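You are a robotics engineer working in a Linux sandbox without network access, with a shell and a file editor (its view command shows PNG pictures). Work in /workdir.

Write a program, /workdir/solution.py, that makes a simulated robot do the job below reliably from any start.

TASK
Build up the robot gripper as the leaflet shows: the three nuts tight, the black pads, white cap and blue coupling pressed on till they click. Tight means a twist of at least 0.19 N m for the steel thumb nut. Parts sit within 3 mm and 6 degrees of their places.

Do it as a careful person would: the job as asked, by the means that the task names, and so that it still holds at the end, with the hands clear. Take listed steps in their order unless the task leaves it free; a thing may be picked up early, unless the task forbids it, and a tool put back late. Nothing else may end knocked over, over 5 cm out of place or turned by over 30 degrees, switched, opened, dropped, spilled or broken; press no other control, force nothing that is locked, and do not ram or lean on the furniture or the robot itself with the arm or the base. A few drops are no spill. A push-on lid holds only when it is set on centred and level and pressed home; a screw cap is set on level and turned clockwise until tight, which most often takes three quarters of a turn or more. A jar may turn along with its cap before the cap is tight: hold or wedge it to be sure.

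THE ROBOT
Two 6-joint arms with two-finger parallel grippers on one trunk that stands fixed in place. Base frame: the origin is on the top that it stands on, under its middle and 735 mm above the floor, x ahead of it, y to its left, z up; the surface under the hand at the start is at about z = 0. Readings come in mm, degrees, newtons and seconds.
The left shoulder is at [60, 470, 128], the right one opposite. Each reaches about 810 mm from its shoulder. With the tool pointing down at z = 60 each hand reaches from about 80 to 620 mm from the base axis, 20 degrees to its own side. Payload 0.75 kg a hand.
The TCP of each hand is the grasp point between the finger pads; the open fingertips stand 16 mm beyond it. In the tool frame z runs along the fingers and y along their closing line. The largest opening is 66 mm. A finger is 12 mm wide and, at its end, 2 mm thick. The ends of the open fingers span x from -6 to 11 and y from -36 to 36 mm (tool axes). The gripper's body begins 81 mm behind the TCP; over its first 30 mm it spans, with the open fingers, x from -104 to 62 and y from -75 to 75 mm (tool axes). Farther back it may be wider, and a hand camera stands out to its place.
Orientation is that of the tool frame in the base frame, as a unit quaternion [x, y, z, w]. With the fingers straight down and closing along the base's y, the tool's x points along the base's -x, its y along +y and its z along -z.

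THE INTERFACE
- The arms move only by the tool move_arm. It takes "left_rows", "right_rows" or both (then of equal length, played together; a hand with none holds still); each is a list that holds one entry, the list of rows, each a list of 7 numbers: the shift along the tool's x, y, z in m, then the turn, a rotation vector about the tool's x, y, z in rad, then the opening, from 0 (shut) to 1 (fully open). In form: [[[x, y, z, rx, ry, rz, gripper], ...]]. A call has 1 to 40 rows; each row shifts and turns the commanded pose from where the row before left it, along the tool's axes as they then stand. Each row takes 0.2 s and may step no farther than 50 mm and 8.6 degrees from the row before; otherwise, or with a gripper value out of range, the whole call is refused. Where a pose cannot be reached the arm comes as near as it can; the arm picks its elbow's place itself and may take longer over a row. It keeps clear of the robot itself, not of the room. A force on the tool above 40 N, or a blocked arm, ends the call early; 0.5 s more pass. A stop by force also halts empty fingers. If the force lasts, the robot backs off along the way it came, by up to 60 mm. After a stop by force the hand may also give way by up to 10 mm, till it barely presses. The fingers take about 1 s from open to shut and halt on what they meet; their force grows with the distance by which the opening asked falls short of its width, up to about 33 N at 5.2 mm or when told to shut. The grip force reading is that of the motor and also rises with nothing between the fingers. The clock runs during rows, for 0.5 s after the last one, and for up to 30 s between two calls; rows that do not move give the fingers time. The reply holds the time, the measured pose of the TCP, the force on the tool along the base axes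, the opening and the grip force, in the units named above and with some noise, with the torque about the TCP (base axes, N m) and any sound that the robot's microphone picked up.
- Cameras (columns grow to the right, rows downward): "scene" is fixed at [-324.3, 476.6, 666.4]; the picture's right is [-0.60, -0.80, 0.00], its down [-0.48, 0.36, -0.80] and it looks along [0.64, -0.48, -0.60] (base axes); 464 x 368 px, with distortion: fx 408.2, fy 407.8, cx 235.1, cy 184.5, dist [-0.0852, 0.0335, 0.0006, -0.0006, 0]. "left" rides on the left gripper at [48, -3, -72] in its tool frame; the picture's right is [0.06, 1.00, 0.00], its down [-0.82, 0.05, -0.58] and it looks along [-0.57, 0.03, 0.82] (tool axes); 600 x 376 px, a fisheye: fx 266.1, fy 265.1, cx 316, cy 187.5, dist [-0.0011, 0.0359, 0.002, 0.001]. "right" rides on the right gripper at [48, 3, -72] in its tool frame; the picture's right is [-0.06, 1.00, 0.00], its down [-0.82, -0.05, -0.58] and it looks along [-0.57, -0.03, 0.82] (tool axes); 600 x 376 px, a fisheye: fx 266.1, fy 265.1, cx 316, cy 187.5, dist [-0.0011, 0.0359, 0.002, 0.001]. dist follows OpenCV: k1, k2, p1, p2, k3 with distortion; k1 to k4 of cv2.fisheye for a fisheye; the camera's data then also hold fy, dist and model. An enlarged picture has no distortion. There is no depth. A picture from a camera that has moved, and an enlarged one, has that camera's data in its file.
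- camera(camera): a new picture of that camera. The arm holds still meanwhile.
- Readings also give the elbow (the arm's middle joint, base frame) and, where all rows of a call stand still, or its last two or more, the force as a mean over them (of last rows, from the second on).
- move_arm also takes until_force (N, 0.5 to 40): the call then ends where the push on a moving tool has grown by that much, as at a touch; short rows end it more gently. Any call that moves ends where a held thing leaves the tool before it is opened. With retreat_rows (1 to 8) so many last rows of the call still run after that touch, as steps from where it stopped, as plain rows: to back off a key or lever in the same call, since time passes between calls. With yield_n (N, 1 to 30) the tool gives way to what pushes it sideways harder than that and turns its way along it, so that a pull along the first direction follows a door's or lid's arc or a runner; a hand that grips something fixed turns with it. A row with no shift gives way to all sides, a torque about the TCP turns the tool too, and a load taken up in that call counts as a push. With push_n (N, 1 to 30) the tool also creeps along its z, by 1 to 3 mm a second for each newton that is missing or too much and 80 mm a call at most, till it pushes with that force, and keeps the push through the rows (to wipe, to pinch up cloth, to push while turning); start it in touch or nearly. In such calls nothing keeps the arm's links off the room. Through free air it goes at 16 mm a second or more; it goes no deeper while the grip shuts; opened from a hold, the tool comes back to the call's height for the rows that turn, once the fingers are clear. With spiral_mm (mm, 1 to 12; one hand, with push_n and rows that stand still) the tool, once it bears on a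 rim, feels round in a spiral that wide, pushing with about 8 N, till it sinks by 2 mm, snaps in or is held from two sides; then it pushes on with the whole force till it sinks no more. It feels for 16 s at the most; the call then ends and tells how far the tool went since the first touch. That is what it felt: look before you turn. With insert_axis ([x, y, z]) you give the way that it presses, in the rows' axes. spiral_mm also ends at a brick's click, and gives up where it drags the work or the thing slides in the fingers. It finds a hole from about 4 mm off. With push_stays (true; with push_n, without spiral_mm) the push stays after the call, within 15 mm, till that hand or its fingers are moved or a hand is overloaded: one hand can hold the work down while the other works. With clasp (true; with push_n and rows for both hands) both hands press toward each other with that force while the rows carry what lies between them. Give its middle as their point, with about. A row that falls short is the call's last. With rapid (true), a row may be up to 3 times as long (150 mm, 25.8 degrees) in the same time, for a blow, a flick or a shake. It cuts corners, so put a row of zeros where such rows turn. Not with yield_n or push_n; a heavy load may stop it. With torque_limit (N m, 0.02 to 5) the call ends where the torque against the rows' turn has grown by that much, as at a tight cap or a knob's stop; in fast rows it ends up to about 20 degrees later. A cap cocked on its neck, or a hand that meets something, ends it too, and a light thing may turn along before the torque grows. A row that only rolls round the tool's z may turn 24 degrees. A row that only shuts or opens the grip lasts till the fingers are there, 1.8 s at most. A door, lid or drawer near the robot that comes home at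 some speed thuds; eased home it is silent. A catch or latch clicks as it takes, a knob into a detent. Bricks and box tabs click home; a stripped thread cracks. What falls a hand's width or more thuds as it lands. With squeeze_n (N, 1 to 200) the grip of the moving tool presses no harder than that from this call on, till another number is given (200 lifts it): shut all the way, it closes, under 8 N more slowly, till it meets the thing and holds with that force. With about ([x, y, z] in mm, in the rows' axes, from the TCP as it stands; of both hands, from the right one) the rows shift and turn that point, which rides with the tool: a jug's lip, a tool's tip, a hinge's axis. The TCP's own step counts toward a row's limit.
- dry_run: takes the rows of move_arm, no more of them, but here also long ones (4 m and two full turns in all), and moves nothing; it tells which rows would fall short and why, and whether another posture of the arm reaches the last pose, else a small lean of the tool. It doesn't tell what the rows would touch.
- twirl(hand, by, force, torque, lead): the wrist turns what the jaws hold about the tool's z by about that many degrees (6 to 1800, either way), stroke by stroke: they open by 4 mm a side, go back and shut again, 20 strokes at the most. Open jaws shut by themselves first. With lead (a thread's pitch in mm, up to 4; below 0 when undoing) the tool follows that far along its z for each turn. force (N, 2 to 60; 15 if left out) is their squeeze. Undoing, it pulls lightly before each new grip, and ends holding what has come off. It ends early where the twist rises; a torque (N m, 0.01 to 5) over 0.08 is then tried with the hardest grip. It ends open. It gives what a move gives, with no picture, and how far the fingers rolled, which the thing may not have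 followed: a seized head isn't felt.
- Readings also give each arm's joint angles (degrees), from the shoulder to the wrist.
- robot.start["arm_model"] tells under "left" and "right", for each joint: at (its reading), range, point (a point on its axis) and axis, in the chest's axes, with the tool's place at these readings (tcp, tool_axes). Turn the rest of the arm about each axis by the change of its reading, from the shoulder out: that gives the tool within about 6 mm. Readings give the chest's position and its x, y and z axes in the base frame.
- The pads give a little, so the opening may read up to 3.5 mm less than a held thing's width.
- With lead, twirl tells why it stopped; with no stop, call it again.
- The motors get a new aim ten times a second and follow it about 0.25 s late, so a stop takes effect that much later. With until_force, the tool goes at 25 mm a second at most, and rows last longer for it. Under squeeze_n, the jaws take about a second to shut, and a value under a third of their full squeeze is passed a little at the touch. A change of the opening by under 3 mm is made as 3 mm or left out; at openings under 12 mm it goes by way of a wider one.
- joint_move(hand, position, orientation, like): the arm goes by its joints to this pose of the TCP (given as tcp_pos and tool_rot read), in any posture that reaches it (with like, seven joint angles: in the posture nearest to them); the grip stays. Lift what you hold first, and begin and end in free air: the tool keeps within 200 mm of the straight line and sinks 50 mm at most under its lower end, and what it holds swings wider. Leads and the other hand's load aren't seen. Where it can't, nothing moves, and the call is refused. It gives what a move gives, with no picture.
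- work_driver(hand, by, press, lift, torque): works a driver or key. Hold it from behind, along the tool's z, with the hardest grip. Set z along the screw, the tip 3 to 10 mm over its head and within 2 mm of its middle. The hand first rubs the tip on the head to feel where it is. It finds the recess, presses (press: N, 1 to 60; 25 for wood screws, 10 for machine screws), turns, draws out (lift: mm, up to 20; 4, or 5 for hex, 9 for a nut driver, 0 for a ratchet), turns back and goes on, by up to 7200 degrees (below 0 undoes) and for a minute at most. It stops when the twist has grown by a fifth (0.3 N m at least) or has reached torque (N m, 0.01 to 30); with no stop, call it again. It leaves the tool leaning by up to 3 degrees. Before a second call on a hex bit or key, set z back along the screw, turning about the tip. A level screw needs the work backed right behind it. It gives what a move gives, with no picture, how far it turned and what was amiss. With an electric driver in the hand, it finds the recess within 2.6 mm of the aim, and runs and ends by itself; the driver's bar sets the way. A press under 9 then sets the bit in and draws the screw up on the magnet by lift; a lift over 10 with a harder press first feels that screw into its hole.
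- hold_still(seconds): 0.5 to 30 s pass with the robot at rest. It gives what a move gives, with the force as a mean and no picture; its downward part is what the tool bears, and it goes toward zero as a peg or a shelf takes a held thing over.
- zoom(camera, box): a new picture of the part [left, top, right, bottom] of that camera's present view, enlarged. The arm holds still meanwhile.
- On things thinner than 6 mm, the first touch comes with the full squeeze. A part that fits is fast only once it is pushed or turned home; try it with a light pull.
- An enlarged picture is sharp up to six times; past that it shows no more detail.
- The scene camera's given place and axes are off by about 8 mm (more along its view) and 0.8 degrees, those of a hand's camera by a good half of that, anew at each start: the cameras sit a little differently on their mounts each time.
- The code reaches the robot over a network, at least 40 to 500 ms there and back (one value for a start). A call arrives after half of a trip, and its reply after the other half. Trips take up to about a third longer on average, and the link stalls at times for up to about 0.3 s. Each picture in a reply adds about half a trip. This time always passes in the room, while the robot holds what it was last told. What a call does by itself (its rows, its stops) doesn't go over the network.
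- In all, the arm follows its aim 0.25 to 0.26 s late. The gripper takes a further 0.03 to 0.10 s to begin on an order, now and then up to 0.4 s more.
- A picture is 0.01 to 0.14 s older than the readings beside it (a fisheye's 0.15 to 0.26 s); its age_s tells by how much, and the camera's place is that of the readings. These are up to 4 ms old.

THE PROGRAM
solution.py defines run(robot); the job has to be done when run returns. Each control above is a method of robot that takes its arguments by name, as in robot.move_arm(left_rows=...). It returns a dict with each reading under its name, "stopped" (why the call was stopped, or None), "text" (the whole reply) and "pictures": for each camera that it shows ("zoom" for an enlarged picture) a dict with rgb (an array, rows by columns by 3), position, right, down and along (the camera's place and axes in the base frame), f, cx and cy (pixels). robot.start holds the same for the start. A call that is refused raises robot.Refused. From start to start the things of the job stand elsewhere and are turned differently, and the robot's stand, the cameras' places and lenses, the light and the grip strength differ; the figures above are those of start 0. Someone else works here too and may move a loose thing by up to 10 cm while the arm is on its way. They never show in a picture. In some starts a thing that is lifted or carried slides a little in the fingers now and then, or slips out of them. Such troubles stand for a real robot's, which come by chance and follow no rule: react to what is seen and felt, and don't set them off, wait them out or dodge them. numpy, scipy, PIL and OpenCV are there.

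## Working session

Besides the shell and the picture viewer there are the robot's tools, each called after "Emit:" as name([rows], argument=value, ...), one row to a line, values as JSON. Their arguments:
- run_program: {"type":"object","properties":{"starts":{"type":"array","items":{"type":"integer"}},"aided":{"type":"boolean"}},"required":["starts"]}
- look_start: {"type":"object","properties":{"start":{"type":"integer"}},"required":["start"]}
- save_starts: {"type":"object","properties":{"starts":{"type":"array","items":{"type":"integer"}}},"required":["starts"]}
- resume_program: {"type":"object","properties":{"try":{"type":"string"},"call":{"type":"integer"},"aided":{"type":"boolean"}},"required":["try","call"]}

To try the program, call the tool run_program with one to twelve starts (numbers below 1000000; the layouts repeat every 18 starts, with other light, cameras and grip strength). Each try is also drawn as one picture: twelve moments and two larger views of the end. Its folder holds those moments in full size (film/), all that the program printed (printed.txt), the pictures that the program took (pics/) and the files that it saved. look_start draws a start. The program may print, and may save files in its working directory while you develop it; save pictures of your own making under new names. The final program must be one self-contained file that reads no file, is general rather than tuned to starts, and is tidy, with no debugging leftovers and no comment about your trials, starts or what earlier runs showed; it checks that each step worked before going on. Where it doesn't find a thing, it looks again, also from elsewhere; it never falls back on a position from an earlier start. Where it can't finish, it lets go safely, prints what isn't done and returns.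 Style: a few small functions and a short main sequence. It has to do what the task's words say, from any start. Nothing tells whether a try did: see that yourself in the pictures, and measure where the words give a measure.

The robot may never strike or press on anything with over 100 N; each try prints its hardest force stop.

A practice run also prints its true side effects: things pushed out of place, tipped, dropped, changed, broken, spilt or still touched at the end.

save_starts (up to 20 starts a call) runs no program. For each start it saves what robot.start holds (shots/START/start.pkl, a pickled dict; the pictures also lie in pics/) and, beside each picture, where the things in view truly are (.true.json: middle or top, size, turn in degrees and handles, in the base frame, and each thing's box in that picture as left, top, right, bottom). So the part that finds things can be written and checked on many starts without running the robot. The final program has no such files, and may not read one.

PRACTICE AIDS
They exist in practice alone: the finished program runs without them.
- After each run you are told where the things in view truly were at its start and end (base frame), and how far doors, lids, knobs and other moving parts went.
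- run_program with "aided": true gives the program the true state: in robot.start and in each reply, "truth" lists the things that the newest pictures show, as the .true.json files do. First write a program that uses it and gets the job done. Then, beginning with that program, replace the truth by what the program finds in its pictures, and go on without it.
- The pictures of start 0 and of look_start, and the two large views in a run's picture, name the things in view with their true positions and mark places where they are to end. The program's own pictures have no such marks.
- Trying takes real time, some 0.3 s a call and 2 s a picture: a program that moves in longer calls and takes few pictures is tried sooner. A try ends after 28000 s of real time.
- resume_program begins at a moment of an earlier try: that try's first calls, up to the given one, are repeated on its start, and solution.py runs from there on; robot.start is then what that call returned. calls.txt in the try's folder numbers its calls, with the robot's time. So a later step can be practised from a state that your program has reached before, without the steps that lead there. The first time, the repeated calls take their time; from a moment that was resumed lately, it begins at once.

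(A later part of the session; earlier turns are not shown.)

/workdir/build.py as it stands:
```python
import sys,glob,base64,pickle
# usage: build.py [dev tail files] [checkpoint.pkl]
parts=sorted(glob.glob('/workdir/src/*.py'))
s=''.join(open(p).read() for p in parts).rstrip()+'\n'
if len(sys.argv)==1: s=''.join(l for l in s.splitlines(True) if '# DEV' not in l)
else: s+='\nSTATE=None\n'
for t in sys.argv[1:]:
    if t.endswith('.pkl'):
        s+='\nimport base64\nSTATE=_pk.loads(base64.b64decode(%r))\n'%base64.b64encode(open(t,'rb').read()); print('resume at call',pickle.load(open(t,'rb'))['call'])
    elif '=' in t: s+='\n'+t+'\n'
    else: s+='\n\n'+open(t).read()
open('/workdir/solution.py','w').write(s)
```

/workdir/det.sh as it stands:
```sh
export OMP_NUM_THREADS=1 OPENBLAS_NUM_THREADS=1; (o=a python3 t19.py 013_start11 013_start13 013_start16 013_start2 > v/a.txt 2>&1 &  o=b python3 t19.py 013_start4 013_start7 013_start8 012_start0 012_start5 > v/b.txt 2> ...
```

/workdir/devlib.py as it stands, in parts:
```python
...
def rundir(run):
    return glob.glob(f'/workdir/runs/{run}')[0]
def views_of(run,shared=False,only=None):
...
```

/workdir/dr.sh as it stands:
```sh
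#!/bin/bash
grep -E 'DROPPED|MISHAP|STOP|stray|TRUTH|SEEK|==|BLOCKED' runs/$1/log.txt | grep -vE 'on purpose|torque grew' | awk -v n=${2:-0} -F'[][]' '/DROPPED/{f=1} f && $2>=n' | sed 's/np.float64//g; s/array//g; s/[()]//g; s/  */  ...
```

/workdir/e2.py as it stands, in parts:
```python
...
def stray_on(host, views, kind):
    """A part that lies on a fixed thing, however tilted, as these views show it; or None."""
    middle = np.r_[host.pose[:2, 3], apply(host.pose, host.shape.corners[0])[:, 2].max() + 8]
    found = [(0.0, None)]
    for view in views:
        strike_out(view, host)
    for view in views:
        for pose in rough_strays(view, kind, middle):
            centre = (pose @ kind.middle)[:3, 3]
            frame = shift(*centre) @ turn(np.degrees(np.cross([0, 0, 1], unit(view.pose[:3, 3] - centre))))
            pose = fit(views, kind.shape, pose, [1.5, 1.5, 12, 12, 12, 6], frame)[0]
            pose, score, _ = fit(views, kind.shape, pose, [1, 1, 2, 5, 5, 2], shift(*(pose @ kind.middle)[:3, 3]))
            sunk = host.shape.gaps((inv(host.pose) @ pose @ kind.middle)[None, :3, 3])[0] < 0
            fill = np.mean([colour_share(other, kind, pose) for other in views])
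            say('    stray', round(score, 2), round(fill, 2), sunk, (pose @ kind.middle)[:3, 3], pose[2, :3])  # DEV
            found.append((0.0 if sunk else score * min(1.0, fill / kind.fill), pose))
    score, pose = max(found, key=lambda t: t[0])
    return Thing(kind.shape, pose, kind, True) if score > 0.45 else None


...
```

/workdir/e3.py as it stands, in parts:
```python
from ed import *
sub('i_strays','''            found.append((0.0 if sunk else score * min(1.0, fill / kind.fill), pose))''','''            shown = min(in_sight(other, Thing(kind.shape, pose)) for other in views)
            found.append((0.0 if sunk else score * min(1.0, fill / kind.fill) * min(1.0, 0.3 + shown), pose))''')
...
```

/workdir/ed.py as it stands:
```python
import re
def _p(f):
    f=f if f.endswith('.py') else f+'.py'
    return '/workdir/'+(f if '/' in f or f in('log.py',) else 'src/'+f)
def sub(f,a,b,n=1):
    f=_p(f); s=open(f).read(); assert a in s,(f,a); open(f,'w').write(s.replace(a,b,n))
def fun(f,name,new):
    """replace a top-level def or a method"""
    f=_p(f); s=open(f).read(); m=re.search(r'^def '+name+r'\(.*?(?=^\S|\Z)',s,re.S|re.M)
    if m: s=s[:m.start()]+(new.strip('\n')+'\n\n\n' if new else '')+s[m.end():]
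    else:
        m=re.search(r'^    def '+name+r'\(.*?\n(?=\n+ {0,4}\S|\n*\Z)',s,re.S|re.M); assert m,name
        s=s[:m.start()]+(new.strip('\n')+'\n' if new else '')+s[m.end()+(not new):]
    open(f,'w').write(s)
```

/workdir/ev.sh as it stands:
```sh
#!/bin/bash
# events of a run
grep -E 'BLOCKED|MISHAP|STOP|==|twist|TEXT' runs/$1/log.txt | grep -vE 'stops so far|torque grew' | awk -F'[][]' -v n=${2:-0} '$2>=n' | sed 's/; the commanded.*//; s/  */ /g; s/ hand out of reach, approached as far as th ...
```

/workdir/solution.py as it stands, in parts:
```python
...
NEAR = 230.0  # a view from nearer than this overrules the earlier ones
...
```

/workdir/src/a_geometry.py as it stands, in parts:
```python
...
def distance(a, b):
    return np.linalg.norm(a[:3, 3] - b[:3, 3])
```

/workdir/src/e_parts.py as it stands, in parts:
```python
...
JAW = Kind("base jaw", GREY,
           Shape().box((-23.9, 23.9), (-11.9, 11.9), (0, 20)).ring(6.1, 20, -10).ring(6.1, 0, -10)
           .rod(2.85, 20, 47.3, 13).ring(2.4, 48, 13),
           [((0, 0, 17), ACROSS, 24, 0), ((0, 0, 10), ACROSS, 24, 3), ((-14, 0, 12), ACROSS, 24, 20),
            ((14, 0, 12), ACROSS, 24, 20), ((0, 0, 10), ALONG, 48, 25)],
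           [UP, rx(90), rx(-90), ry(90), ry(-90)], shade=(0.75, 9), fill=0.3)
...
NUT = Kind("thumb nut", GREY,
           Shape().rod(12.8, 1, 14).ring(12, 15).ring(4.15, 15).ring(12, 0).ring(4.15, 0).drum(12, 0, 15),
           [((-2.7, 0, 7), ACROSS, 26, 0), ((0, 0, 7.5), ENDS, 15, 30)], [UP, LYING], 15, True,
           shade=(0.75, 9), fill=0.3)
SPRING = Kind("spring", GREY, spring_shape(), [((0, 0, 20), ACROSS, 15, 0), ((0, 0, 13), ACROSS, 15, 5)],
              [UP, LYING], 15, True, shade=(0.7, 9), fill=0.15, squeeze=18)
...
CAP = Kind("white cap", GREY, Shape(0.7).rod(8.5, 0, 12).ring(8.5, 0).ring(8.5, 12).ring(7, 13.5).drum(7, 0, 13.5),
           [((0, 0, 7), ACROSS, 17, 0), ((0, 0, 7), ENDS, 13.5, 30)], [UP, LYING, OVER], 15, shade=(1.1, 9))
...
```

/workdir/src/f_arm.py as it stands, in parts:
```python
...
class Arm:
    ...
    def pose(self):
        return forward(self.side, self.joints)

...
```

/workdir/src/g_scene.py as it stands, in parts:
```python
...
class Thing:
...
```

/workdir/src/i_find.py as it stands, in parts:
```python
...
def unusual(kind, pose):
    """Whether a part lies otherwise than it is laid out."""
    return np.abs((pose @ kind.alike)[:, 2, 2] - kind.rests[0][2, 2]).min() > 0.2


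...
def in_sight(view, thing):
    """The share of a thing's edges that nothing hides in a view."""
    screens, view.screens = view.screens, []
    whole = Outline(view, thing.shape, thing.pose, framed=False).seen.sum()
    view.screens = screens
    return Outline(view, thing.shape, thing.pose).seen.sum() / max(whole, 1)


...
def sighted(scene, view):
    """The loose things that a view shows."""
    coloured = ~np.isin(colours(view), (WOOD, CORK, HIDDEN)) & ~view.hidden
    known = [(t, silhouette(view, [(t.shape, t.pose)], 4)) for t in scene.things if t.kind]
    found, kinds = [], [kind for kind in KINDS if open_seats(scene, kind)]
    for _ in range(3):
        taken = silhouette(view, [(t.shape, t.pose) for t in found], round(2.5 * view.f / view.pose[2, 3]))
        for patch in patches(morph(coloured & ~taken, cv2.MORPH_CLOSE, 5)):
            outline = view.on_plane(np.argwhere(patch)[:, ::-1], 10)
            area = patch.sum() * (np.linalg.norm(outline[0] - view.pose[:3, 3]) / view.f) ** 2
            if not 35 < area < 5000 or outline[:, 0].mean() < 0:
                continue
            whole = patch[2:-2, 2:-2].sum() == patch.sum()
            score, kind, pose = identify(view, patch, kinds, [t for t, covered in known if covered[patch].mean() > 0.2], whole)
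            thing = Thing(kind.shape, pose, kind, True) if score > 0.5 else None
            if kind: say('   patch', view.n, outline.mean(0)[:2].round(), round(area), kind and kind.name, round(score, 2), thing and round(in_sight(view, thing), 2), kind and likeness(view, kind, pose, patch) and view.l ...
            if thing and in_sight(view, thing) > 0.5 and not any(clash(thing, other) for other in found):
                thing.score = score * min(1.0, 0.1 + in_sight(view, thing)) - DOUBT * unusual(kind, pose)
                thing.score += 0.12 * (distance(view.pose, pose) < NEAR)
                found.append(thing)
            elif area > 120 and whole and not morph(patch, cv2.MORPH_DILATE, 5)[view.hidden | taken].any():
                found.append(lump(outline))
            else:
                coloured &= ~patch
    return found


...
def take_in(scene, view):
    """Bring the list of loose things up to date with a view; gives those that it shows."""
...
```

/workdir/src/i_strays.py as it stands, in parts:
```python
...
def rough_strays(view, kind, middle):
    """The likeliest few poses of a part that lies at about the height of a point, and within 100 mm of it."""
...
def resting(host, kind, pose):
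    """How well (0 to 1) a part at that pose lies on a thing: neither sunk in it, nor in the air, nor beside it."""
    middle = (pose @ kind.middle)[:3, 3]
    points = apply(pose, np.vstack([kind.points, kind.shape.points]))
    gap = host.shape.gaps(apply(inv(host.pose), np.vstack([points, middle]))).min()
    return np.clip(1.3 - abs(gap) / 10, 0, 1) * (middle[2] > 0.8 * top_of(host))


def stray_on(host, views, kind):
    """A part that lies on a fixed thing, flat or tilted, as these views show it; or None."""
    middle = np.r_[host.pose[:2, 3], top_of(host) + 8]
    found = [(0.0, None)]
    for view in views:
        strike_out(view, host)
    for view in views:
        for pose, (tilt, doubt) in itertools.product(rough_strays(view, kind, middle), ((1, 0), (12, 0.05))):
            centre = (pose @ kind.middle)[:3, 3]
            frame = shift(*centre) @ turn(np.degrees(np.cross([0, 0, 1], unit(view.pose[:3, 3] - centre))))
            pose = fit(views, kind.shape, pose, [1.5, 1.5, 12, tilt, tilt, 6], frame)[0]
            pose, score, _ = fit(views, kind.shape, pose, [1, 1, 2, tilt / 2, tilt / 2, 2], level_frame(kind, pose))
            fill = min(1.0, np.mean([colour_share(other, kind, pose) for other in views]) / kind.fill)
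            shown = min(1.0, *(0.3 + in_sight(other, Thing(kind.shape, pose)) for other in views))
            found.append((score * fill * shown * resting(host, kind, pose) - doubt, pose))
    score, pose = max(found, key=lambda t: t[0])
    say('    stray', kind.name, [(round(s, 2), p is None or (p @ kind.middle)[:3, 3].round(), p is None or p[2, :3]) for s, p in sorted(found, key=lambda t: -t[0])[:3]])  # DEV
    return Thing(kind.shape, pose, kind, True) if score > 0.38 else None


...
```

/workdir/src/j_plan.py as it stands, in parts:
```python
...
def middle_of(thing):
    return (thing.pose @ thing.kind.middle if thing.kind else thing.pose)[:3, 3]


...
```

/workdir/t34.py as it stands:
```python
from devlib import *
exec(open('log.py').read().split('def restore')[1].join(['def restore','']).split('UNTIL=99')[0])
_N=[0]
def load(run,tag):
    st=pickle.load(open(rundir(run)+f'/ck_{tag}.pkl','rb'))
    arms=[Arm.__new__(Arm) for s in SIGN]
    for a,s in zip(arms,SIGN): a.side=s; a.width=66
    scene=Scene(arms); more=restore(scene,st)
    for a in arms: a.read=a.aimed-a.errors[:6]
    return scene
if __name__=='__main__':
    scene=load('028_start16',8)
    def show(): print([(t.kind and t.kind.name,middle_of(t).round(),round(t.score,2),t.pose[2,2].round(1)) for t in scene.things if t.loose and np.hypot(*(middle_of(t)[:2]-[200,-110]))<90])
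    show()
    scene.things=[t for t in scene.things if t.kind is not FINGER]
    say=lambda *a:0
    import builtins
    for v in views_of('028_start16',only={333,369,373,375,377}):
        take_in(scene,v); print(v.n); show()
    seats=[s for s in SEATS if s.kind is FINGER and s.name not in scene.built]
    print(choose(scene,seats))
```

```bash
cd /workdir; python3 - <<'EOF'
from ed import *
sub('i_strays',"for pose, (tilt, doubt) in itertools.product(rough_strays(view, kind, middle), ((1, 0), (12, 0.05))):","for pose in rough_strays(view, kind, middle):")
sub('i_strays',"[1.5, 1.5, 12, tilt, tilt, 6]","[1.5, 1.5, 12, 10, 10, 6]")
sub('i_strays',"[1, 1, 2, tilt / 2, tilt / 2, 2]","[1, 1, 2, 5, 5, 2]")
sub('i_strays',"resting(host, kind, pose) - doubt, pose))","resting(host, kind, pose), pose))")
sub('i_find',"""            thing = Thing(kind.shape, pose, kind, True) if score > 0.5 else None
""","""            near = view.pose[2, 3] < NEAR
            doubt = DOUBT if score and unusual(kind, pose) and not near else 0
            thing = Thing(kind.shape, pose, kind, True) if score > 0.5 + doubt else None
""")
sub('i_find',"""                thing.score = score * min(1.0, 0.1 + in_sight(view, thing)) - DOUBT * unusual(kind, pose)
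                thing.score += 0.12 * (distance(view.pose, pose) < NEAR)
""","""                thing.score = (score - doubt) * min(1.0, 0.1 + in_sight(view, thing)) + 0.12 * (distance(view.pose, pose) < NEAR)
""")
EOF
bash det.sh; cat > t43.py <<'EOF'
from t34 import *
import devlib
devlib.say=lambda *a:0
cases=[('030_start19',12,[708,710,727,729]),('030_start34',12,[945]),('030_start26',12,[1058]),('030_start30',15,[821,823,893]),('030_start28',15,[906,932]),('030_start33',2,[246,250,275,277,300,302])]
for r in ('028_start0','028_start4','028_start5','028_start7','028_start9','028_start13'):
    L=open(rundir(r)+'/log.txt').read().splitlines()
    ns=sorted({int(l.split()[2]) for l in L if ' patch ' in l and ' spring ' in l and float(l.split('spring')[1].split()[0])>0.6})
    cases.append((r,12,ns[-1:]))
for run,tag,ns in cases:
    scene=load(run,tag); scene.things=[t for t in scene.things if not t.loose]
    for v in views_of(run,only=set(ns)):
        seen=take_in(scene,v)
        print(run[-7:],v.n,round(v.pose[2,3]),[(t.kind.name,middle_of(t).round().tolist(),t.pose[2,:3].round().tolist(),round(t.score,2)) for t in seen if t.kind in (SPRING,CAP,JAW,NUT)])
EOF
python3 t43.py | sed 's/np.float64//g; s/\.0\b//g'
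```

```text
  MISSED ejector star [152.0, 27.0, 4.0]
013_start11 42 s [3, 3, 3, 4, 1, 1, 1, 1, 3] err [10.33  7.99  1.83] min score 0.5464178156852723
013_start13 32 s [3, 3, 3, 3, 1, 1, 1, 1, 3] err [8.18 8.61 1.02] min score 0.6152377128601074
013_start16 44 s [3, 3, 3, 3, 1, 1, 1, 1, 3] err [9.38 4.45 1.37] min score 0.5823721885681152
013_start2 39 s [3, 3, 3, 3, 1, 1, 1, 1, 3] err [9.27 4.28 1.66] min score 0.6734431385993958
013_start4 44 s [3, 3, 3, 3, 1, 1, 1, 1, 3] err [4.25 7.55 1.52] min score 0.6383508443832397
013_start7 35 s [3, 3, 3, 4, 1, 1, 1, 1, 3] err [5.07 7.39 1.47] min score 0.4321613561162409
013_start8 28 s [3, 3, 3, 3, 1, 1, 1, 1, 3] err [5.96 4.14 2.06] min score 0.6506624221801758
012_start0 39 s [3, 3, 3, 3, 1, 1, 1, 1, 3] err [4.56 8.33 1.34] min score 0.5919766686499338
012_start5 39 s [3, 3, 3, 3, 2, 1, 1, 1, 3] err [4.22 7.97 2.06] min score 0.3306176672232518
start19 708 300 [('spring', [416, 30, 7], [-1, -0, -0], (0.65))]
start19 710 184 [('spring', [417, 29, 7], [-1, -0, -0], (0.68))]
start19 727 309 []
start19 729 182 [('spring', [415, 35, 7], [-1, -0, -0], (0.67))]
start34 945 179 [('spring', [91, -116, 7], [-1, -0, 0], (0.67))]
start26 1058 183 [('spring', [84, -124, 7], [-1, -0, -0], (0.69))]
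start30 821 299 [('white cap', [227, -154, 7], [-0, -0, 1], (0.7))]
start30 823 179 [('white cap', [228, -154, 9], [-1, 0, -0], (0.81))]
start30 893 179 [('white cap', [228, -154, 8], [-1, 0, 0], (0.81))]
start28 906 348 [('white cap', [380, 239, 7], [0, -0, 1], (0.93))]
start28 932 174 [('white cap', [381, 239, 7], [0, 0, -1], (0.85))]
start33 246 180 [('base jaw', [169, 119, 10], [0, 1, 0], (0.8))]
start33 250 312 []
start33 275 310 []
start33 277 195 [('base jaw', [170, 120, 11], [-0, 1, -0], (0.9))]
start33 300 309 []
start33 302 198 [('base jaw', [170, 118, 11], [-0, 1, -0], (0.89))]
_start0 723 179 [('spring', [406, 134, 12], [0, -0, 1], (0.9))]
_start4 737 187 [('spring', [343, -199, 12], [0, -0, 1], (0.96))]
_start5 787 182 [('spring', [222, 137, 12], [-0, 0, 1], (0.92))]
_start7 697 174 [('spring', [383, -175, 13], [-0, 0, 1], (0.89))]
_start9 792 178 [('spring', [344, -284, 12], [0, -0, 1], (0.93))]
start13 720 179 [('spring', [328, -420, 12], [0, -0, 1], (0.89))]
```

```bash
cd /workdir; awk '/013_start7/,/013_start8/' v/detb.log | grep nut | sed 's/np.float64//g'; awk '/012_start5/,0' v/detb.log | grep spring | sed 's/np.float64//g'
```

```text
   patch 20 [ 229. -378.] 711 thumb nut 0.83 1.0 ((0.74), 1.06, 1.0)
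   patch 20 [ 385. -293.] 77 thumb nut 0.91 0.39 ((0.34), 1.31, 1.0)
   patch 22 [ 392. -298.] 552 thumb nut 0.81 1.0 ((0.65), 0.93, 1.0)
   patch 24 [ 391. -299.] 462 thumb nut 0.82 1.0 ((0.74), 1.11, 1.0)
   patch 26 [ 230. -380.] 846 thumb nut 0.91 1.0 ((0.75), 1.58, 1.0)
   patch 26 [ 394. -300.] 441 thumb nut 0.85 1.0 ((0.71), 1.2, 1.0)
   patch 28 [139. -84.] 474 thumb nut 0.82 1.0 ((0.65), 1.02, 1.0)
   patch 30 [138. -85.] 575 thumb nut 0.82 1.0 ((0.85), 1.11, 1.0)
   patch 32 [137. -85.] 592 thumb nut 0.8 1.0 ((0.67), 1.12, 1.0)
   patch 34 [ 259. -133.] 198 thumb nut 0.63 0.69 ((0.46), 1.59, 1.0)
   patch 9 [221. 135.] 364 spring 0.66 1.0 ((0.87), 1.06, 1.0)
   patch 11 [ 10. 366.] 41 spring 0.57 None ((0.4), 0.8, 0.65)
   patch 13 [224. 138.] 315 spring 0.69 1.0 ((0.85), 1.18, 1.0)
   patch 15 [220. 140.] 199 spring 0.76 1.0 ((0.68), 1.04, 1.0)
   patch 17 [229. 143.] 68 spring 0.51 0.55 ((0.24), 0.73, 0.99)
```

```bash
cd /workdir; python3 build.py log.py LIMIT=1400; python3 -c "import ast;ast.parse(open('solution.py').read())"
```

```text
(no output)
```

Emit:
run_program(starts=[46,48,50,51,53,37,52,38,39,47,49,42])

```text
start 46: the program ran to its end; ended at 1977 s after 935 calls; force stops 0; side effects: none; picture: runs/031_start46/film.png
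truly, at the start (base frame, mm): base jaw middle [351.0, -111.0, 24.0], turned -138.0 degrees; brass dowel middle [384.0, 43.0, 11.0], turned -168.0 degrees; gripper finger middle [232.0, 112.0, 8.0], turned 85.0 degrees; base jaw middle [229.0, 318.0, 24.0], turned -156.0 degrees; brass dowel middle [87.0, -171.0, 11.0], turned 144.0 degrees; gripper finger middle [156.0, 210.0, 8.0], turned 134.0 degrees; base jaw middle [141.0, 134.0, 24.0], turned -9.0 degrees; brass dowel middle [431.0, -314.0, 11.0], turned -128.0 degrees; gripper finger middle [307.0, 277.0, 8.0], turned 90.0 degrees; ejector spring middle [319.0, 112.0, 13.0], turned -10.0 degrees; ejector star middle [506.0, 241.0, 4.0], turned 53.0 degrees; steel thumb nut middle [311.0, -364.0, 8.0], turned 82.0 degrees; grip pad middle [152.0, 55.0, 8.0], turned -29.0 degrees; steel thumb nut middle [198.0, -121.0, 8.0], turned -30.0 degrees; grip pad middle [380.0, -246.0, 8.0], turned 72.0 degrees; steel thumb nut middle [390.0, -306.0, 8.0], turned 13.0 degrees
truly, at the end (base frame, mm): base jaw middle [258.0, -67.0, 70.0], turned -121.0 degrees; brass dowel middle [263.0, 17.0, 66.0], turned -170.0 degrees; gripper finger middle [262.0, -61.0, 73.0], turned -119.0 degrees; base jaw middle [339.0, -20.0, 70.0], turned 1.0 degrees; brass dowel middle [264.0, -57.0, 66.0], turned 113.0 degrees; gripper finger middle [261.0, 20.0, 73.0], turned 119.0 degrees; base jaw middle [258.0, 26.0, 70.0], turned 120.0 degrees; brass dowel middle [328.0, -20.0, 66.0], turned -130.0 degrees; gripper finger middle [332.0, -20.0, 73.0], turned 2.0 degrees; ejector spring middle [286.0, -20.0, 71.0], turned -154.0 degrees; ejector star middle [289.0, -27.0, 88.0], turned 29.0 degrees; steel thumb nut middle [252.0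, 37.0, 85.0], turned 104.0 degrees; grip pad middle [311.0, -21.0, 91.0], turned -178.0 degrees; steel thumb nut middle [351.0, -20.0, 85.0], turned -58.0 degrees; grip pad middle [272.0, -43.0, 91.0], turned -151.0 degrees; steel thumb nut middle [252.0, -77.0, 85.0], turned 25.0 degrees
The gripper is built up.

start 48: the program ran to its end; ended at 2288 s after 1061 calls; force stops 0; side effects: none; picture: runs/031_start48/film.png
truly, at the start (base frame, mm): base jaw middle [281.0, 109.0, 24.0], turned 43.0 degrees; brass dowel middle [363.0, -258.0, 11.0], turned 133.0 degrees; gripper finger middle [74.0, 268.0, 8.0], turned 172.0 degrees; base jaw middle [180.0, 12.0, 24.0], turned -85.0 degrees; brass dowel middle [308.0, -328.0, 11.0], turned 156.0 degrees; gripper finger middle [157.0, 89.0, 8.0], turned -114.0 degrees; base jaw middle [271.0, 284.0, 24.0], turned -105.0 degrees; brass dowel middle [118.0, -36.0, 11.0], turned -163.0 degrees; gripper finger middle [326.0, 211.0, 8.0], turned 73.0 degrees; ejector spring middle [337.0, -110.0, 13.0], turned -45.0 degrees; ejector star middle [397.0, 98.0, 4.0], turned 70.0 degrees; steel thumb nut middle [139.0, -281.0, 8.0], turned 39.0 degrees; grip pad middle [391.0, -184.0, 8.0], turned -17.0 degrees; steel thumb nut middle [490.0, -236.0, 8.0], turned 82.0 degrees; grip pad middle [437.0, -114.0, 8.0], turned 91.0 degrees; steel thumb nut middle [394.0, -121.0, 8.0], turned 160.0 degrees
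truly, at the end (base frame, mm): base jaw middle [258.0, 27.0, 70.0], turned 120.0 degrees; brass dowel middle [328.0, -20.0, 66.0], turned 119.0 degrees; gripper finger middle [332.0, -20.0, 73.0], turned -1.0 degrees; base jaw middle [258.0, -67.0, 70.0], turned -121.0 degrees; brass dowel middle [264.0, -57.0, 66.0], turned -173.0 degrees; gripper finger middle [262.0, -61.0, 73.0], turned -119.0 degrees; base jaw middle [339.0, -20.0, 70.0], turned -1.0 degrees; brass dowel middle [264.0, 17.0, 66.0], turned -135.0 degrees; gripper finger middle [261.0, 21.0, 73.0], turned 120.0 degrees; ejector spring middle [285.0, -21.0, 71.0], turned 47.0 degrees; ejector star middle [277.0, -20.0, 88.0], turned -90.0 degrees; steel thumb nut middle [252.0, 37.0, 85.0], turned 41.0 degrees; grip pad middle [272.0, 3.0, 91.0], turned 162.0 degrees; steel thumb nut middle [351.0, -20.0, 85.0], turned 96.0 degrees; grip pad middle [311.0, -20.0, 91.0], turned -164.0 degrees; steel thumb nut middle [252.0, -77.0, 85.0], turned 159.0 degrees
The gripper is built up.

start 50: the program ran to its end; ended at 2185 s after 1011 calls; force stops 0; side effects: none; picture: runs/031_start50/film.png
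truly, at the start (base frame, mm): base jaw middle [182.0, -41.0, 24.0], turned -46.0 degrees; gripper finger middle [336.0, 188.0, 8.0], turned 89.0 degrees; base jaw middle [193.0, 232.0, 24.0], turned -32.0 degrees; brass dowel middle [396.0, -180.0, 11.0], turned -140.0 degrees; gripper finger middle [188.0, 316.0, 8.0], turned -139.0 degrees; base jaw middle [237.0, 115.0, 24.0], turned 118.0 degrees; brass dowel middle [63.0, -153.0, 11.0], turned 144.0 degrees; gripper finger middle [330.0, 115.0, 8.0], turned 11.0 degrees; ejector star middle [436.0, 90.0, 4.0], turned -17.0 degrees; steel thumb nut middle [270.0, -376.0, 8.0], turned -120.0 degrees; grip pad middle [404.0, 69.0, 8.0], turned 34.0 degrees; steel thumb nut middle [164.0, -240.0, 8.0], turned 179.0 degrees; grip pad middle [168.0, 60.0, 8.0], turned 70.0 degrees; steel thumb nut middle [236.0, -122.0, 8.0], turned -34.0 degrees; grip pad middle [356.0, -106.0, 8.0], turned 47.0 degrees; rod cap middle [68.0, -208.0, 7.0], turned 30.0 degrees
truly, at the end (base frame, mm): base jaw middle [258.0, -67.0, 70.0], turned -121.0 degrees; brass dowel middle [328.0, -20.0, 66.0], turned -7.0 degrees; gripper finger middle [261.0, 21.0, 73.0], turned 119.0 degrees; base jaw middle [339.0, -20.0, 70.0], turned 0.0 degrees; brass dowel middle [263.0, 17.0, 66.0], turned -83.0 degrees; gripper finger middle [262.0, -61.0, 73.0], turned -121.0 degrees; base jaw middle [258.0, 27.0, 70.0], turned 119.0 degrees; brass dowel middle [264.0, -58.0, 66.0], turned 115.0 degrees; gripper finger middle [332.0, -21.0, 73.0], turned 0.0 degrees; ejector spring middle [285.0, -21.0, 71.0], turned 77.0 degrees; ejector star middle [277.0, -20.0, 88.0], turned -91.0 degrees; steel thumb nut middle [252.0, -77.0, 85.0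], turned -107.0 degrees; grip pad middle [271.0, 2.0, 91.0], turned 23.0 degrees; steel thumb nut middle [351.0, -20.0, 85.0], turned 162.0 degrees; grip pad middle [273.0, -43.0, 91.0], turned 62.0 degrees; steel thumb nut middle [252.0, 37.0, 85.0], turned -37.0 degrees
The gripper is built up.

start 51: the program ran to its end; ended at 2678 s after 1147 calls; force stops 0; side effects: none; picture: runs/031_start51/film.png
truly, at the start (base frame, mm): base jaw middle [147.0, -77.0, 24.0], turned -86.0 degrees; brass dowel middle [227.0, 196.0, 11.0], turned 20.0 degrees; gripper finger middle [138.0, 356.0, 8.0], turned 163.0 degrees; base jaw middle [85.0, 281.0, 24.0], turned -124.0 degrees; brass dowel middle [236.0, -342.0, 11.0], turned -164.0 degrees; gripper finger middle [263.0, 219.0, 8.0], turned 90.0 degrees; base jaw middle [116.0, 48.0, 24.0], turned 7.0 degrees; brass dowel middle [266.0, -87.0, 11.0], turned -42.0 degrees; gripper finger middle [61.0, 110.0, 8.0], turned 30.0 degrees; ejector spring middle [383.0, -100.0, 13.0], turned 149.0 degrees; ejector star middle [346.0, 240.0, 4.0], turned 131.0 degrees; steel thumb nut middle [416.0, -215.0, 8.0], turned 118.0 degrees; grip pad middle [442.0, 162.0, 8.0], turned -88.0 degrees; steel thumb nut middle [395.0, 112.0, 8.0], turned 74.0 degrees; grip pad middle [414.0, -154.0, 8.0], turned 166.0 degrees; steel thumb nut middle [355.0, -40.0, 8.0], turned 71.0 degrees
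truly, at the end (base frame, mm): base jaw middle [258.0, -17.0, 70.0], turned -121.0 degrees; brass dowel middle [263.0, 67.0, 66.0], turned 21.0 degrees; gripper finger middle [261.0, -11.0, 73.0], turned -120.0 degrees; base jaw middle [339.0, 30.0, 70.0], turned 0.0 degrees; brass dowel middle [328.0, 30.0, 66.0], turned 5.0 degrees; gripper finger middle [261.0, 71.0, 73.0], turned 120.0 degrees; base jaw middle [258.0, 77.0, 70.0], turned 120.0 degrees; brass dowel middle [264.0, -7.0, 66.0], turned -43.0 degrees; gripper finger middle [332.0, 30.0, 73.0], turned 1.0 degrees; ejector spring middle [286.0, 29.0, 71.0], turned 157.0 degrees; ejector star middle [289.0, 36.0, 88.0], turned 150.0 degrees; steel thumb nut middle [252.0, -27.0, 85.0], turned 133.0 degrees; grip pad middle [272.0, 53.0, 91.0], turned 133.0 degrees; steel thumb nut middle [351.0, 30.0, 85.0], turned 43.0 degrees; grip pad middle [311.0, 30.0, 91.0], turned 169.0 degrees; steel thumb nut middle [252.0, 87.0, 85.0], turned -155.0 degrees
The gripper is built up.

start 53: the program ran to its end; ended at 2154 s after 909 calls; force stops 0; side effects: none; picture: runs/031_start53/film.png
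truly, at the start (base frame, mm): base jaw middle [332.0, 303.0, 24.0], turned -4.0 degrees; brass dowel middle [271.0, -121.0, 11.0], turned -139.0 degrees; gripper finger middle [205.0, 131.0, 8.0], turned 103.0 degrees; base jaw middle [93.0, -13.0, 24.0], turned -71.0 degrees; brass dowel middle [399.0, -302.0, 11.0], turned -96.0 degrees; gripper finger middle [390.0, 55.0, 8.0], turned 151.0 degrees; base jaw middle [165.0, 35.0, 24.0], turned 176.0 degrees; brass dowel middle [390.0, -246.0, 11.0], turned -76.0 degrees; gripper finger middle [208.0, 301.0, 8.0], turned -147.0 degrees; ejector spring middle [190.0, -65.0, 13.0], turned -17.0 degrees; ejector star middle [346.0, 174.0, 4.0], turned 9.0 degrees; steel thumb nut middle [430.0, -135.0, 8.0], turned 12.0 degrees; grip pad middle [471.0, -348.0, 8.0], turned -106.0 degrees; steel thumb nut middle [140.0, -126.0, 8.0], turned 12.0 degrees; grip pad middle [274.0, -352.0, 8.0], turned 122.0 degrees; grip pad middle [153.0, -201.0, 8.0], turned 31.0 degrees
truly, at the end (base frame, mm): base jaw middle [339.0, -20.0, 70.0], turned 0.0 degrees; brass dowel middle [328.0, -20.0, 66.0], turned 178.0 degrees; gripper finger middle [262.0, -62.0, 73.0], turned -120.0 degrees; base jaw middle [258.0, -67.0, 70.0], turned -120.0 degrees; brass dowel middle [264.0, -58.0, 66.0], turned -65.0 degrees; gripper finger middle [261.0, 20.0, 73.0], turned 120.0 degrees; base jaw middle [258.0, 26.0, 70.0], turned 120.0 degrees; brass dowel middle [263.0, 17.0, 66.0], turned 0.0 degrees; gripper finger middle [331.0, -21.0, 73.0], turned 0.0 degrees; ejector spring middle [284.0, -21.0, 71.0], turned 177.0 degrees; ejector star middle [277.0, -20.0, 88.0], turned -89.0 degrees; steel thumb nut middle [252.0, -77.0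, 85.0], turned 13.0 degrees; grip pad middle [271.0, 2.0, 91.0], turned 150.0 degrees; steel thumb nut middle [351.0, -20.0, 85.0], turned -2.0 degrees; grip pad middle [310.0, -21.0, 91.0], turned -29.0 degrees; steel thumb nut middle [252.0, 37.0, 85.0], turned -66.0 degrees
The gripper is built up.

start 37: the program ran to its end; ended at 2570 s after 1117 calls; force stops 0; side effects: none; picture: runs/031_start37/film.png
truly, at the start (base frame, mm): base jaw middle [374.0, 138.0, 24.0], turned 76.0 degrees; brass dowel middle [416.0, -14.0, 11.0], turned 96.0 degrees; gripper finger middle [328.0, 225.0, 8.0], turned 81.0 degrees; base jaw middle [195.0, 94.0, 24.0], turned -116.0 degrees; brass dowel middle [290.0, 85.0, 11.0], turned -114.0 degrees; gripper finger middle [221.0, 199.0, 8.0], turned 132.0 degrees; base jaw middle [79.0, 256.0, 24.0], turned 28.0 degrees; brass dowel middle [260.0, -126.0, 11.0], turned 5.0 degrees; gripper finger middle [168.0, 299.0, 8.0], turned 1.0 degrees; ejector spring middle [354.0, 46.0, 13.0], turned -131.0 degrees; ejector star middle [429.0, 311.0, 4.0], turned -175.0 degrees; steel thumb nut middle [475.0, -195.0, 8.0], turned 110.0 degrees; grip pad middle [358.0, -191.0, 8.0], turned 89.0 degrees; steel thumb nut middle [449.0, -309.0, 8.0], turned -88.0 degrees; grip pad middle [199.0, -336.0, 8.0], turned 120.0 degrees; steel thumb nut middle [183.0, -70.0, 8.0], turned 154.0 degrees
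truly, at the end (base frame, mm): base jaw middle [258.0, 26.0, 70.0], turned 120.0 degrees; brass dowel middle [328.0, -20.0, 66.0], turned 81.0 degrees; gripper finger middle [262.0, 20.0, 73.0], turned 119.0 degrees; base jaw middle [339.0, -20.0, 70.0], turned 0.0 degrees; brass dowel middle [264.0, 17.0, 66.0], turned 109.0 degrees; gripper finger middle [332.0, -20.0, 73.0], turned -1.0 degrees; base jaw middle [258.0, -67.0, 70.0], turned -121.0 degrees; brass dowel middle [264.0, -57.0, 66.0], turned -12.0 degrees; gripper finger middle [261.0, -60.0, 73.0], turned -120.0 degrees; ejector spring middle [286.0, -21.0, 71.0], turned -24.0 degrees; ejector star middle [289.0, -27.0, 88.0], turned 30.0 degrees; steel thumb nut middle [351.0, -20.0, 85.0], turned 91.0 degrees; grip pad middle [311.0, -19.0, 91.0], turned -29.0 degrees; steel thumb nut middle [252.0, 37.0, 85.0], turned -60.0 degrees; grip pad middle [272.0, 2.0, 91.0], turned 150.0 degrees; steel thumb nut middle [252.0, -77.0, 85.0], turned -11.0 degrees
The gripper is built up.

start 52: the program ran to its end; ended at 2421 s after 1020 calls; force stops 0; side effects: none; picture: runs/031_start52/film.png
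truly, at the start (base frame, mm): base jaw middle [294.0, 226.0, 24.0], turned -156.0 degrees; brass dowel middle [153.0, -49.0, 11.0], turned 53.0 degrees; gripper finger middle [273.0, -121.0, 8.0], turned -28.0 degrees; base jaw middle [409.0, 229.0, 24.0], turned 118.0 degrees; brass dowel middle [440.0, -182.0, 11.0], turned -153.0 degrees; gripper finger middle [366.0, -144.0, 8.0], turned 116.0 degrees; base jaw middle [413.0, 104.0, 24.0], turned 150.0 degrees; brass dowel middle [186.0, -66.0, 11.0], turned 71.0 degrees; gripper finger middle [208.0, 80.0, 8.0], turned 132.0 degrees; ejector spring middle [98.0, -168.0, 13.0], turned -49.0 degrees; ejector star middle [70.0, 296.0, 4.0], turned -83.0 degrees; steel thumb nut middle [452.0, -251.0, 8.0], turned 116.0 degrees; grip pad middle [404.0, -63.0, 8.0], turned -56.0 degrees; steel thumb nut middle [88.0, -254.0, 8.0], turned -128.0 degrees; grip pad middle [136.0, 4.0, 8.0], turned -103.0 degrees; steel thumb nut middle [336.0, -344.0, 8.0], turned 32.0 degrees
truly, at the end (base frame, mm): base jaw middle [258.0, -67.0, 70.0], turned -119.0 degrees; brass dowel middle [264.0, -57.0, 66.0], turned 42.0 degrees; gripper finger middle [262.0, -61.0, 73.0], turned -120.0 degrees; base jaw middle [339.0, -20.0, 70.0], turned 0.0 degrees; brass dowel middle [264.0, 17.0, 66.0], turned -89.0 degrees; gripper finger middle [332.0, -20.0, 73.0], turned 0.0 degrees; base jaw middle [258.0, 26.0, 70.0], turned 120.0 degrees; brass dowel middle [328.0, -20.0, 66.0], turned 54.0 degrees; gripper finger middle [261.0, 20.0, 73.0], turned 118.0 degrees; ejector spring middle [284.0, -20.0, 71.0], turned -58.0 degrees; ejector star middle [289.0, -14.0, 88.0], turned 151.0 degrees; steel thumb nut middle [351.0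, -20.0, 85.0], turned 152.0 degrees; grip pad middle [272.0, -43.0, 91.0], turned -106.0 degrees; steel thumb nut middle [252.0, 37.0, 85.0], turned -140.0 degrees; grip pad middle [271.0, 2.0, 91.0], turned 130.0 degrees; steel thumb nut middle [252.0, -77.0, 85.0], turned 45.0 degrees
The gripper is built up.

start 38: the program crashed; ended at 3851 s after 1400 calls; force stops 0; side effects: none; picture: runs/031_start38/film.png
truly, at the start (base frame, mm): base jaw middle [117.0, -180.0, 24.0], turned 150.0 degrees; brass dowel middle [175.0, -256.0, 11.0], turned 19.0 degrees; gripper finger middle [399.0, 49.0, 8.0], turned -106.0 degrees; base jaw middle [155.0, -19.0, 24.0], turned -124.0 degrees; brass dowel middle [323.0, -151.0, 11.0], turned 109.0 degrees; gripper finger middle [171.0, -109.0, 8.0], turned 179.0 degrees; base jaw middle [165.0, 225.0, 24.0], turned 161.0 degrees; brass dowel middle [404.0, -359.0, 11.0], turned 76.0 degrees; gripper finger middle [480.0, 293.0, 8.0], turned -109.0 degrees; ejector spring middle [373.0, -25.0, 13.0], turned -98.0 degrees; ejector star middle [364.0, 242.0, 4.0], turned 131.0 degrees; steel thumb nut middle [369.0, -303.0, 8.0], turned -85.0 degrees; grip pad middle [324.0, 99.0, 8.0], turned -146.0 degrees; steel thumb nut middle [438.0, -268.0, 8.0], turned 176.0 degrees; grip pad middle [381.0, -238.0, 8.0], turned 89.0 degrees; steel thumb nut middle [328.0, -384.0, 8.0], turned 148.0 degrees
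truly, at the end (base frame, mm): base jaw middle [339.0, -20.0, 70.0], turned 0.0 degrees; brass dowel middle [264.0, -58.0, 66.0], turned 21.0 degrees; gripper finger middle [261.0, 20.0, 74.0], turned 115.0 degrees; base jaw middle [258.0, -67.0, 70.0], turned -120.0 degrees; brass dowel middle [328.0, -20.0, 66.0], turned 76.0 degrees; gripper finger middle [262.0, -62.0, 74.0], turned -120.0 degrees; base jaw middle [258.0, 26.0, 70.0], turned 119.0 degrees; brass dowel middle [263.0, 17.0, 66.0], turned 150.0 degrees; gripper finger middle [332.0, -21.0, 73.0], turned 0.0 degrees; ejector spring middle [373.0, -25.0, 13.0], turned -98.0 degrees; ejector star middle [364.0, 242.0, 4.0], turned 131.0 degrees; steel thumb nut middle [252.0, 37.0, 86.0], turned 34.0 degrees; grip pad middle [324.0, 99.0, 8.0], turned -146.0 degrees; steel thumb nut middle [351.0, -20.0, 85.0], turned -170.0 degrees; grip pad middle [424.0, -241.0, 8.0], turned 175.0 degrees; steel thumb nut middle [328.0, -384.0, 8.0], turned 148.0 degrees
call limit

start 39: the program crashed; ended at 3237 s after 1400 calls; force stops 0; side effects: none; picture: runs/031_start39/film.png
truly, at the start (base frame, mm): base jaw middle [441.0, 113.0, 24.0], turned -62.0 degrees; brass dowel middle [455.0, -151.0, 11.0], turned -41.0 degrees; gripper finger middle [88.0, -123.0, 8.0], turned 17.0 degrees; base jaw middle [87.0, 160.0, 24.0], turned -94.0 degrees; brass dowel middle [341.0, -342.0, 11.0], turned 128.0 degrees; gripper finger middle [200.0, 139.0, 8.0], turned 70.0 degrees; base jaw middle [317.0, 247.0, 24.0], turned -124.0 degrees; brass dowel middle [241.0, -130.0, 11.0], turned 117.0 degrees; gripper finger middle [352.0, 173.0, 8.0], turned -86.0 degrees; ejector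 spring middle [289.0, -361.0, 13.0], turned 48.0 degrees; ejector star middle [392.0, -104.0, 4.0], turned -105.0 degrees; steel thumb nut middle [167.0, 22.0, 8.0], turned -153.0 degrees; grip pad middle [445.0, -363.0, 8.0], turned 129.0 degrees; steel thumb nut middle [333.0, -225.0, 8.0], turned -179.0 degrees; grip pad middle [474.0, -310.0, 8.0], turned -112.0 degrees; steel thumb nut middle [443.0, -210.0, 8.0], turned 44.0 degrees
truly, at the end (base frame, mm): base jaw middle [258.0, -67.0, 70.0], turned -121.0 degrees; brass dowel middle [263.0, 17.0, 66.0], turned 21.0 degrees; gripper finger middle [332.0, -20.0, 73.0], turned -1.0 degrees; base jaw middle [339.0, -20.0, 70.0], turned 0.0 degrees; brass dowel middle [328.0, -20.0, 66.0], turned 114.0 degrees; gripper finger middle [261.0, 21.0, 73.0], turned 119.0 degrees; base jaw middle [258.0, 26.0, 70.0], turned 120.0 degrees; brass dowel middle [264.0, -57.0, 66.0], turned 119.0 degrees; gripper finger middle [262.0, -61.0, 73.0], turned -122.0 degrees; ejector spring middle [285.0, -21.0, 71.0], turned 83.0 degrees; ejector star middle [277.0, -20.0, 88.0], turned -90.0 degrees; steel thumb nut middle [351.0, -20.0, 85.0], turned 179.0 degrees; grip pad middle [311.0, -20.0, 91.0], turned -35.0 degrees; steel thumb nut middle [252.0, -77.0, 85.0], turned 179.0 degrees; grip pad middle [271.0, 2.0, 91.0], turned 145.0 degrees; steel thumb nut middle [252.0, 37.0, 85.0], turned 72.0 degrees
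call limit

start 47: the program ran to its end; ended at 2639 s after 1030 calls; force stops 0; side effects: none; picture: runs/031_start47/film.png
truly, at the start (base frame, mm): base jaw middle [279.0, 130.0, 24.0], turned -126.0 degrees; brass dowel middle [274.0, 68.0, 11.0], turned -60.0 degrees; gripper finger middle [438.0, 189.0, 8.0], turned -168.0 degrees; base jaw middle [119.0, 216.0, 24.0], turned 81.0 degrees; brass dowel middle [79.0, -66.0, 11.0], turned 117.0 degrees; gripper finger middle [337.0, 176.0, 8.0], turned 91.0 degrees; base jaw middle [154.0, 109.0, 24.0], turned 129.0 degrees; brass dowel middle [172.0, 47.0, 5.0], turned -4.0 degrees; gripper finger middle [200.0, 311.0, 8.0], turned 158.0 degrees; ejector spring middle [466.0, -211.0, 13.0], turned 62.0 degrees; ejector star middle [152.0, 27.0, 4.0], turned 88.0 degrees; steel thumb nut middle [456.0, -413.0, 8.0], turned 1.0 degrees; grip pad middle [268.0, -127.0, 8.0], turned 134.0 degrees; steel thumb nut middle [193.0, -110.0, 8.0], turned -104.0 degrees; grip pad middle [421.0, -13.0, 8.0], turned -90.0 degrees; steel thumb nut middle [352.0, -99.0, 8.0], turned -62.0 degrees
truly, at the end (base frame, mm): base jaw middle [339.0, -20.0, 70.0], turned -1.0 degrees; brass dowel middle [264.0, 17.0, 66.0], turned 149.0 degrees; gripper finger middle [262.0, 21.0, 73.0], turned 120.0 degrees; base jaw middle [258.0, -67.0, 70.0], turned -120.0 degrees; brass dowel middle [264.0, -57.0, 66.0], turned 89.0 degrees; gripper finger middle [262.0, -61.0, 73.0], turned -121.0 degrees; base jaw middle [258.0, 27.0, 70.0], turned 121.0 degrees; brass dowel middle [328.0, -20.0, 66.0], turned 89.0 degrees; gripper finger middle [332.0, -20.0, 73.0], turned -1.0 degrees; ejector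 spring middle [285.0, -21.0, 71.0], turned 81.0 degrees; ejector star middle [289.0, -27.0, 88.0], turned 30.0 degrees; steel thumb nut middle [252.0, -77.0, 85.0], turned 28.0 degrees; grip pad middle [311.0, -19.0, 91.0], turned -42.0 degrees; steel thumb nut middle [351.0, -20.0, 85.0], turned -124.0 degrees; grip pad middle [273.0, -43.0, 91.0], turned 177.0 degrees; steel thumb nut middle [252.0, 37.0, 85.0], turned 44.0 degrees
The gripper is built up.

start 49: the program ran to its end; ended at 2678 s after 1187 calls; force stops 0; side effects: none; picture: runs/031_start49/film.png
truly, at the start (base frame, mm): base jaw middle [56.0, 77.0, 24.0], turned 175.0 degrees; brass dowel middle [425.0, -283.0, 11.0], turned 95.0 degrees; gripper finger middle [188.0, 312.0, 8.0], turned -166.0 degrees; base jaw middle [313.0, 141.0, 24.0], turned 158.0 degrees; brass dowel middle [178.0, 64.0, 11.0], turned -31.0 degrees; gripper finger middle [297.0, 73.0, 8.0], turned 19.0 degrees; base jaw middle [438.0, 128.0, 24.0], turned -94.0 degrees; brass dowel middle [149.0, -279.0, 11.0], turned 10.0 degrees; gripper finger middle [407.0, 19.0, 8.0], turned -160.0 degrees; ejector spring middle [325.0, -423.0, 13.0], turned -91.0 degrees; ejector star middle [458.0, 268.0, 4.0], turned 50.0 degrees; steel thumb nut middle [547.0, -309.0, 8.0], turned 80.0 degrees; grip pad middle [445.0, -214.0, 8.0], turned -31.0 degrees; steel thumb nut middle [311.0, -127.0, 8.0], turned -111.0 degrees; grip pad middle [376.0, -400.0, 8.0], turned -106.0 degrees; steel thumb nut middle [406.0, -47.0, 8.0], turned -106.0 degrees
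truly, at the end (base frame, mm): base jaw middle [258.0, -67.0, 70.0], turned -121.0 degrees; brass dowel middle [263.0, 17.0, 66.0], turned 155.0 degrees; gripper finger middle [261.0, 20.0, 73.0], turned 120.0 degrees; base jaw middle [258.0, 27.0, 70.0], turned 119.0 degrees; brass dowel middle [264.0, -58.0, 66.0], turned -46.0 degrees; gripper finger middle [262.0, -61.0, 73.0], turned -120.0 degrees; base jaw middle [339.0, -20.0, 70.0], turned 0.0 degrees; brass dowel middle [328.0, -20.0, 66.0], turned -36.0 degrees; gripper finger middle [332.0, -20.0, 73.0], turned -1.0 degrees; ejector spring middle [285.0, -20.0, 71.0], turned -68.0 degrees; ejector star middle [277.0, -20.0, 88.0], turned -90.0 degrees; steel thumb nut middle [252.0, 37.0, 85.0], turned -57.0 degrees; grip pad middle [311.0, -20.0, 91.0], turned 179.0 degrees; steel thumb nut middle [252.0, -77.0, 85.0], turned 5.0 degrees; grip pad middle [272.0, 2.0, 91.0], turned 146.0 degrees; steel thumb nut middle [351.0, -20.0, 85.0], turned -76.0 degrees
The gripper is built up.

start 42: the program ran to its end; ended at 2036 s after 930 calls; force stops 0; side effects: none; picture: runs/031_start42/film.png
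truly, at the start (base frame, mm): base jaw middle [200.0, 237.0, 24.0], turned 10.0 degrees; brass dowel middle [426.0, 6.0, 11.0], turned 93.0 degrees; gripper finger middle [375.0, 58.0, 8.0], turned 42.0 degrees; base jaw middle [431.0, 141.0, 24.0], turned 122.0 degrees; brass dowel middle [109.0, -257.0, 11.0], turned -109.0 degrees; gripper finger middle [135.0, 121.0, 8.0], turned 6.0 degrees; base jaw middle [309.0, 171.0, 24.0], turned -132.0 degrees; brass dowel middle [373.0, -226.0, 11.0], turned -117.0 degrees; gripper finger middle [363.0, 314.0, 8.0], turned -122.0 degrees; ejector spring middle [331.0, -368.0, 13.0], turned -176.0 degrees; ejector star middle [476.0, 286.0, 4.0], turned -70.0 degrees; steel thumb nut middle [150.0, -64.0, 8.0], turned 160.0 degrees; grip pad middle [250.0, -129.0, 8.0], turned 97.0 degrees; steel thumb nut middle [378.0, -88.0, 8.0], turned 121.0 degrees; grip pad middle [159.0, 54.0, 8.0], turned -174.0 degrees; steel thumb nut middle [223.0, 72.0, 8.0], turned -38.0 degrees
truly, at the end (base frame, mm): base jaw middle [258.0, -67.0, 70.0], turned -120.0 degrees; brass dowel middle [328.0, -20.0, 66.0], turned 112.0 degrees; gripper finger middle [262.0, -61.0, 73.0], turned -119.0 degrees; base jaw middle [258.0, 26.0, 70.0], turned 120.0 degrees; brass dowel middle [263.0, 17.0, 66.0], turned -83.0 degrees; gripper finger middle [261.0, 20.0, 73.0], turned 120.0 degrees; base jaw middle [339.0, -20.0, 70.0], turned -1.0 degrees; brass dowel middle [264.0, -57.0, 66.0], turned -106.0 degrees; gripper finger middle [332.0, -20.0, 73.0], turned -1.0 degrees; ejector spring middle [284.0, -21.0, 71.0], turned -131.0 degrees; ejector star middle [289.0, -13.0, 88.0], turned 150.0 degrees; steel thumb nut middle [351.0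, -20.0, 85.0], turned 130.0 degrees; grip pad middle [272.0, 2.0, 91.0], turned 152.0 degrees; steel thumb nut middle [252.0, -77.0, 85.0], turned -178.0 degrees; grip pad middle [272.0, -43.0, 91.0], turned -136.0 degrees; steel thumb nut middle [252.0, 37.0, 85.0], turned -58.0 degrees
The gripper is built up.
```

```bash
cd /workdir; for s in 46 48 50 51 53 37 52 47 49 42; do echo "== $s: snaps $(grep -c snap runs/031_start$s/log.txt)"; grep -E 'BLOCKED|MISHAP|STOP|pop|thud|stray' runs/031_start$s/log.txt | grep -v 'torque grew' | cut -c1-110 | tr '\n' ';' | sed 's/  */ /g'; echo; done; ./ev.sh 031_start38 400 | head -70
```

```text
== 46: snaps 5

== 48: snaps 5
[738] STOP move_arm stopped in row 5 (left hand): the held thing left the tool; the commanded pose is now the ;[738] MISHAP stopped in row 5 (left hand): the held thing left the tool; the commanded pose is now the measure;[787] MISHAP the fingers have not got round the part;[892] BLOCKED;[902] BLOCKED;[915] BLOCKED;[930] BLOCKED;[939] BLOCKED;[940] MISHAP the part does not go into its seat;[1003] BLOCKED;
== 50: snaps 5
[208] MISHAP the part is not where it was;[894] MISHAP the part does not show under the fingers;
== 51: snaps 5
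[116] STOP move_arm stopped in row 17 (left hand): the held thing left the tool; the commanded pose is now the;[116] MISHAP stopped in row 17 (left hand): the held thing left the tool; the commanded pose is now the measur;[969] BLOCKED;[979] BLOCKED;[998] BLOCKED;[1011] BLOCKED;[1025] BLOCKED;[1026] MISHAP the part does not go into its seat;
== 53: snaps 5
[93] BLOCKED;[333] MISHAP the part does not show under the fingers;
== 37: snaps 5
[835] BLOCKED;[854] BLOCKED;[1041] MISHAP something holds the hand back;
== 52: snaps 5

== 47: snaps 5
[290] BLOCKED;[864] MISHAP the part does not show under the fingers;[896] BLOCKED;
== 49: snaps 5
[81] STOP move_arm stopped in row 11 (left hand): the held thing left the tool; the commanded pose is now the ;[81] MISHAP stopped in row 11 (left hand): the held thing left the tool; the commanded pose is now the measure;[91] MISHAP the part does not show in its seat;[99] stray base jaw [(np.float64(0.25), array([ 324., -115., 65.]), array([0.96, 0.27, 0.1 ])), (np.floa;[152] MISHAP something holds the hand back;[250] stray base jaw [(np.float64(0.54), array([248., 42., 68.]), array([-0.24, 0.04, 0.97])), (np.flo;[422] STOP move_arm stopped in row 7 (left hand): the held thing left the tool; the commanded pose is now the ;[422] MISHAP stopped in row 7 (left hand): the held thing left the tool; the commanded pose is now the measure;[755] MISHAP the part is not where it was;
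== 42: snaps 5
[92] BLOCKED;
[488] twist [0. 0. 0.09 0.14 0.19 0.15 0.26 0.19 0.15 0.18 0.16 0.17 0.11 0.05 0.09 0.05 0.17 0.2 0.24 0.28] 1.7 24.1
[501] twist [0. 0. 0.13 0.31 0.37 0.39] 3.3 24.4
[505] == thumb nut thumb nut 2 right 0 [ 367.6 -300.91 7.98]
[520] STOP move_arm  10 (right hand): the held thing left the tool
[520] MISHAP  10 (right hand): the held thing left the tool
[525] == thumb nut thumb nut 2 right 0 [ 358.33 -167.3 7.49]
[547] BLOCKED
[711] MISHAP the nut does not get tight
[871] MISHAP the nut does not get tight
[1027] MISHAP the nut does not get tight
[1190] MISHAP the nut does not get tight
[1357] MISHAP the nut does not get tight
```

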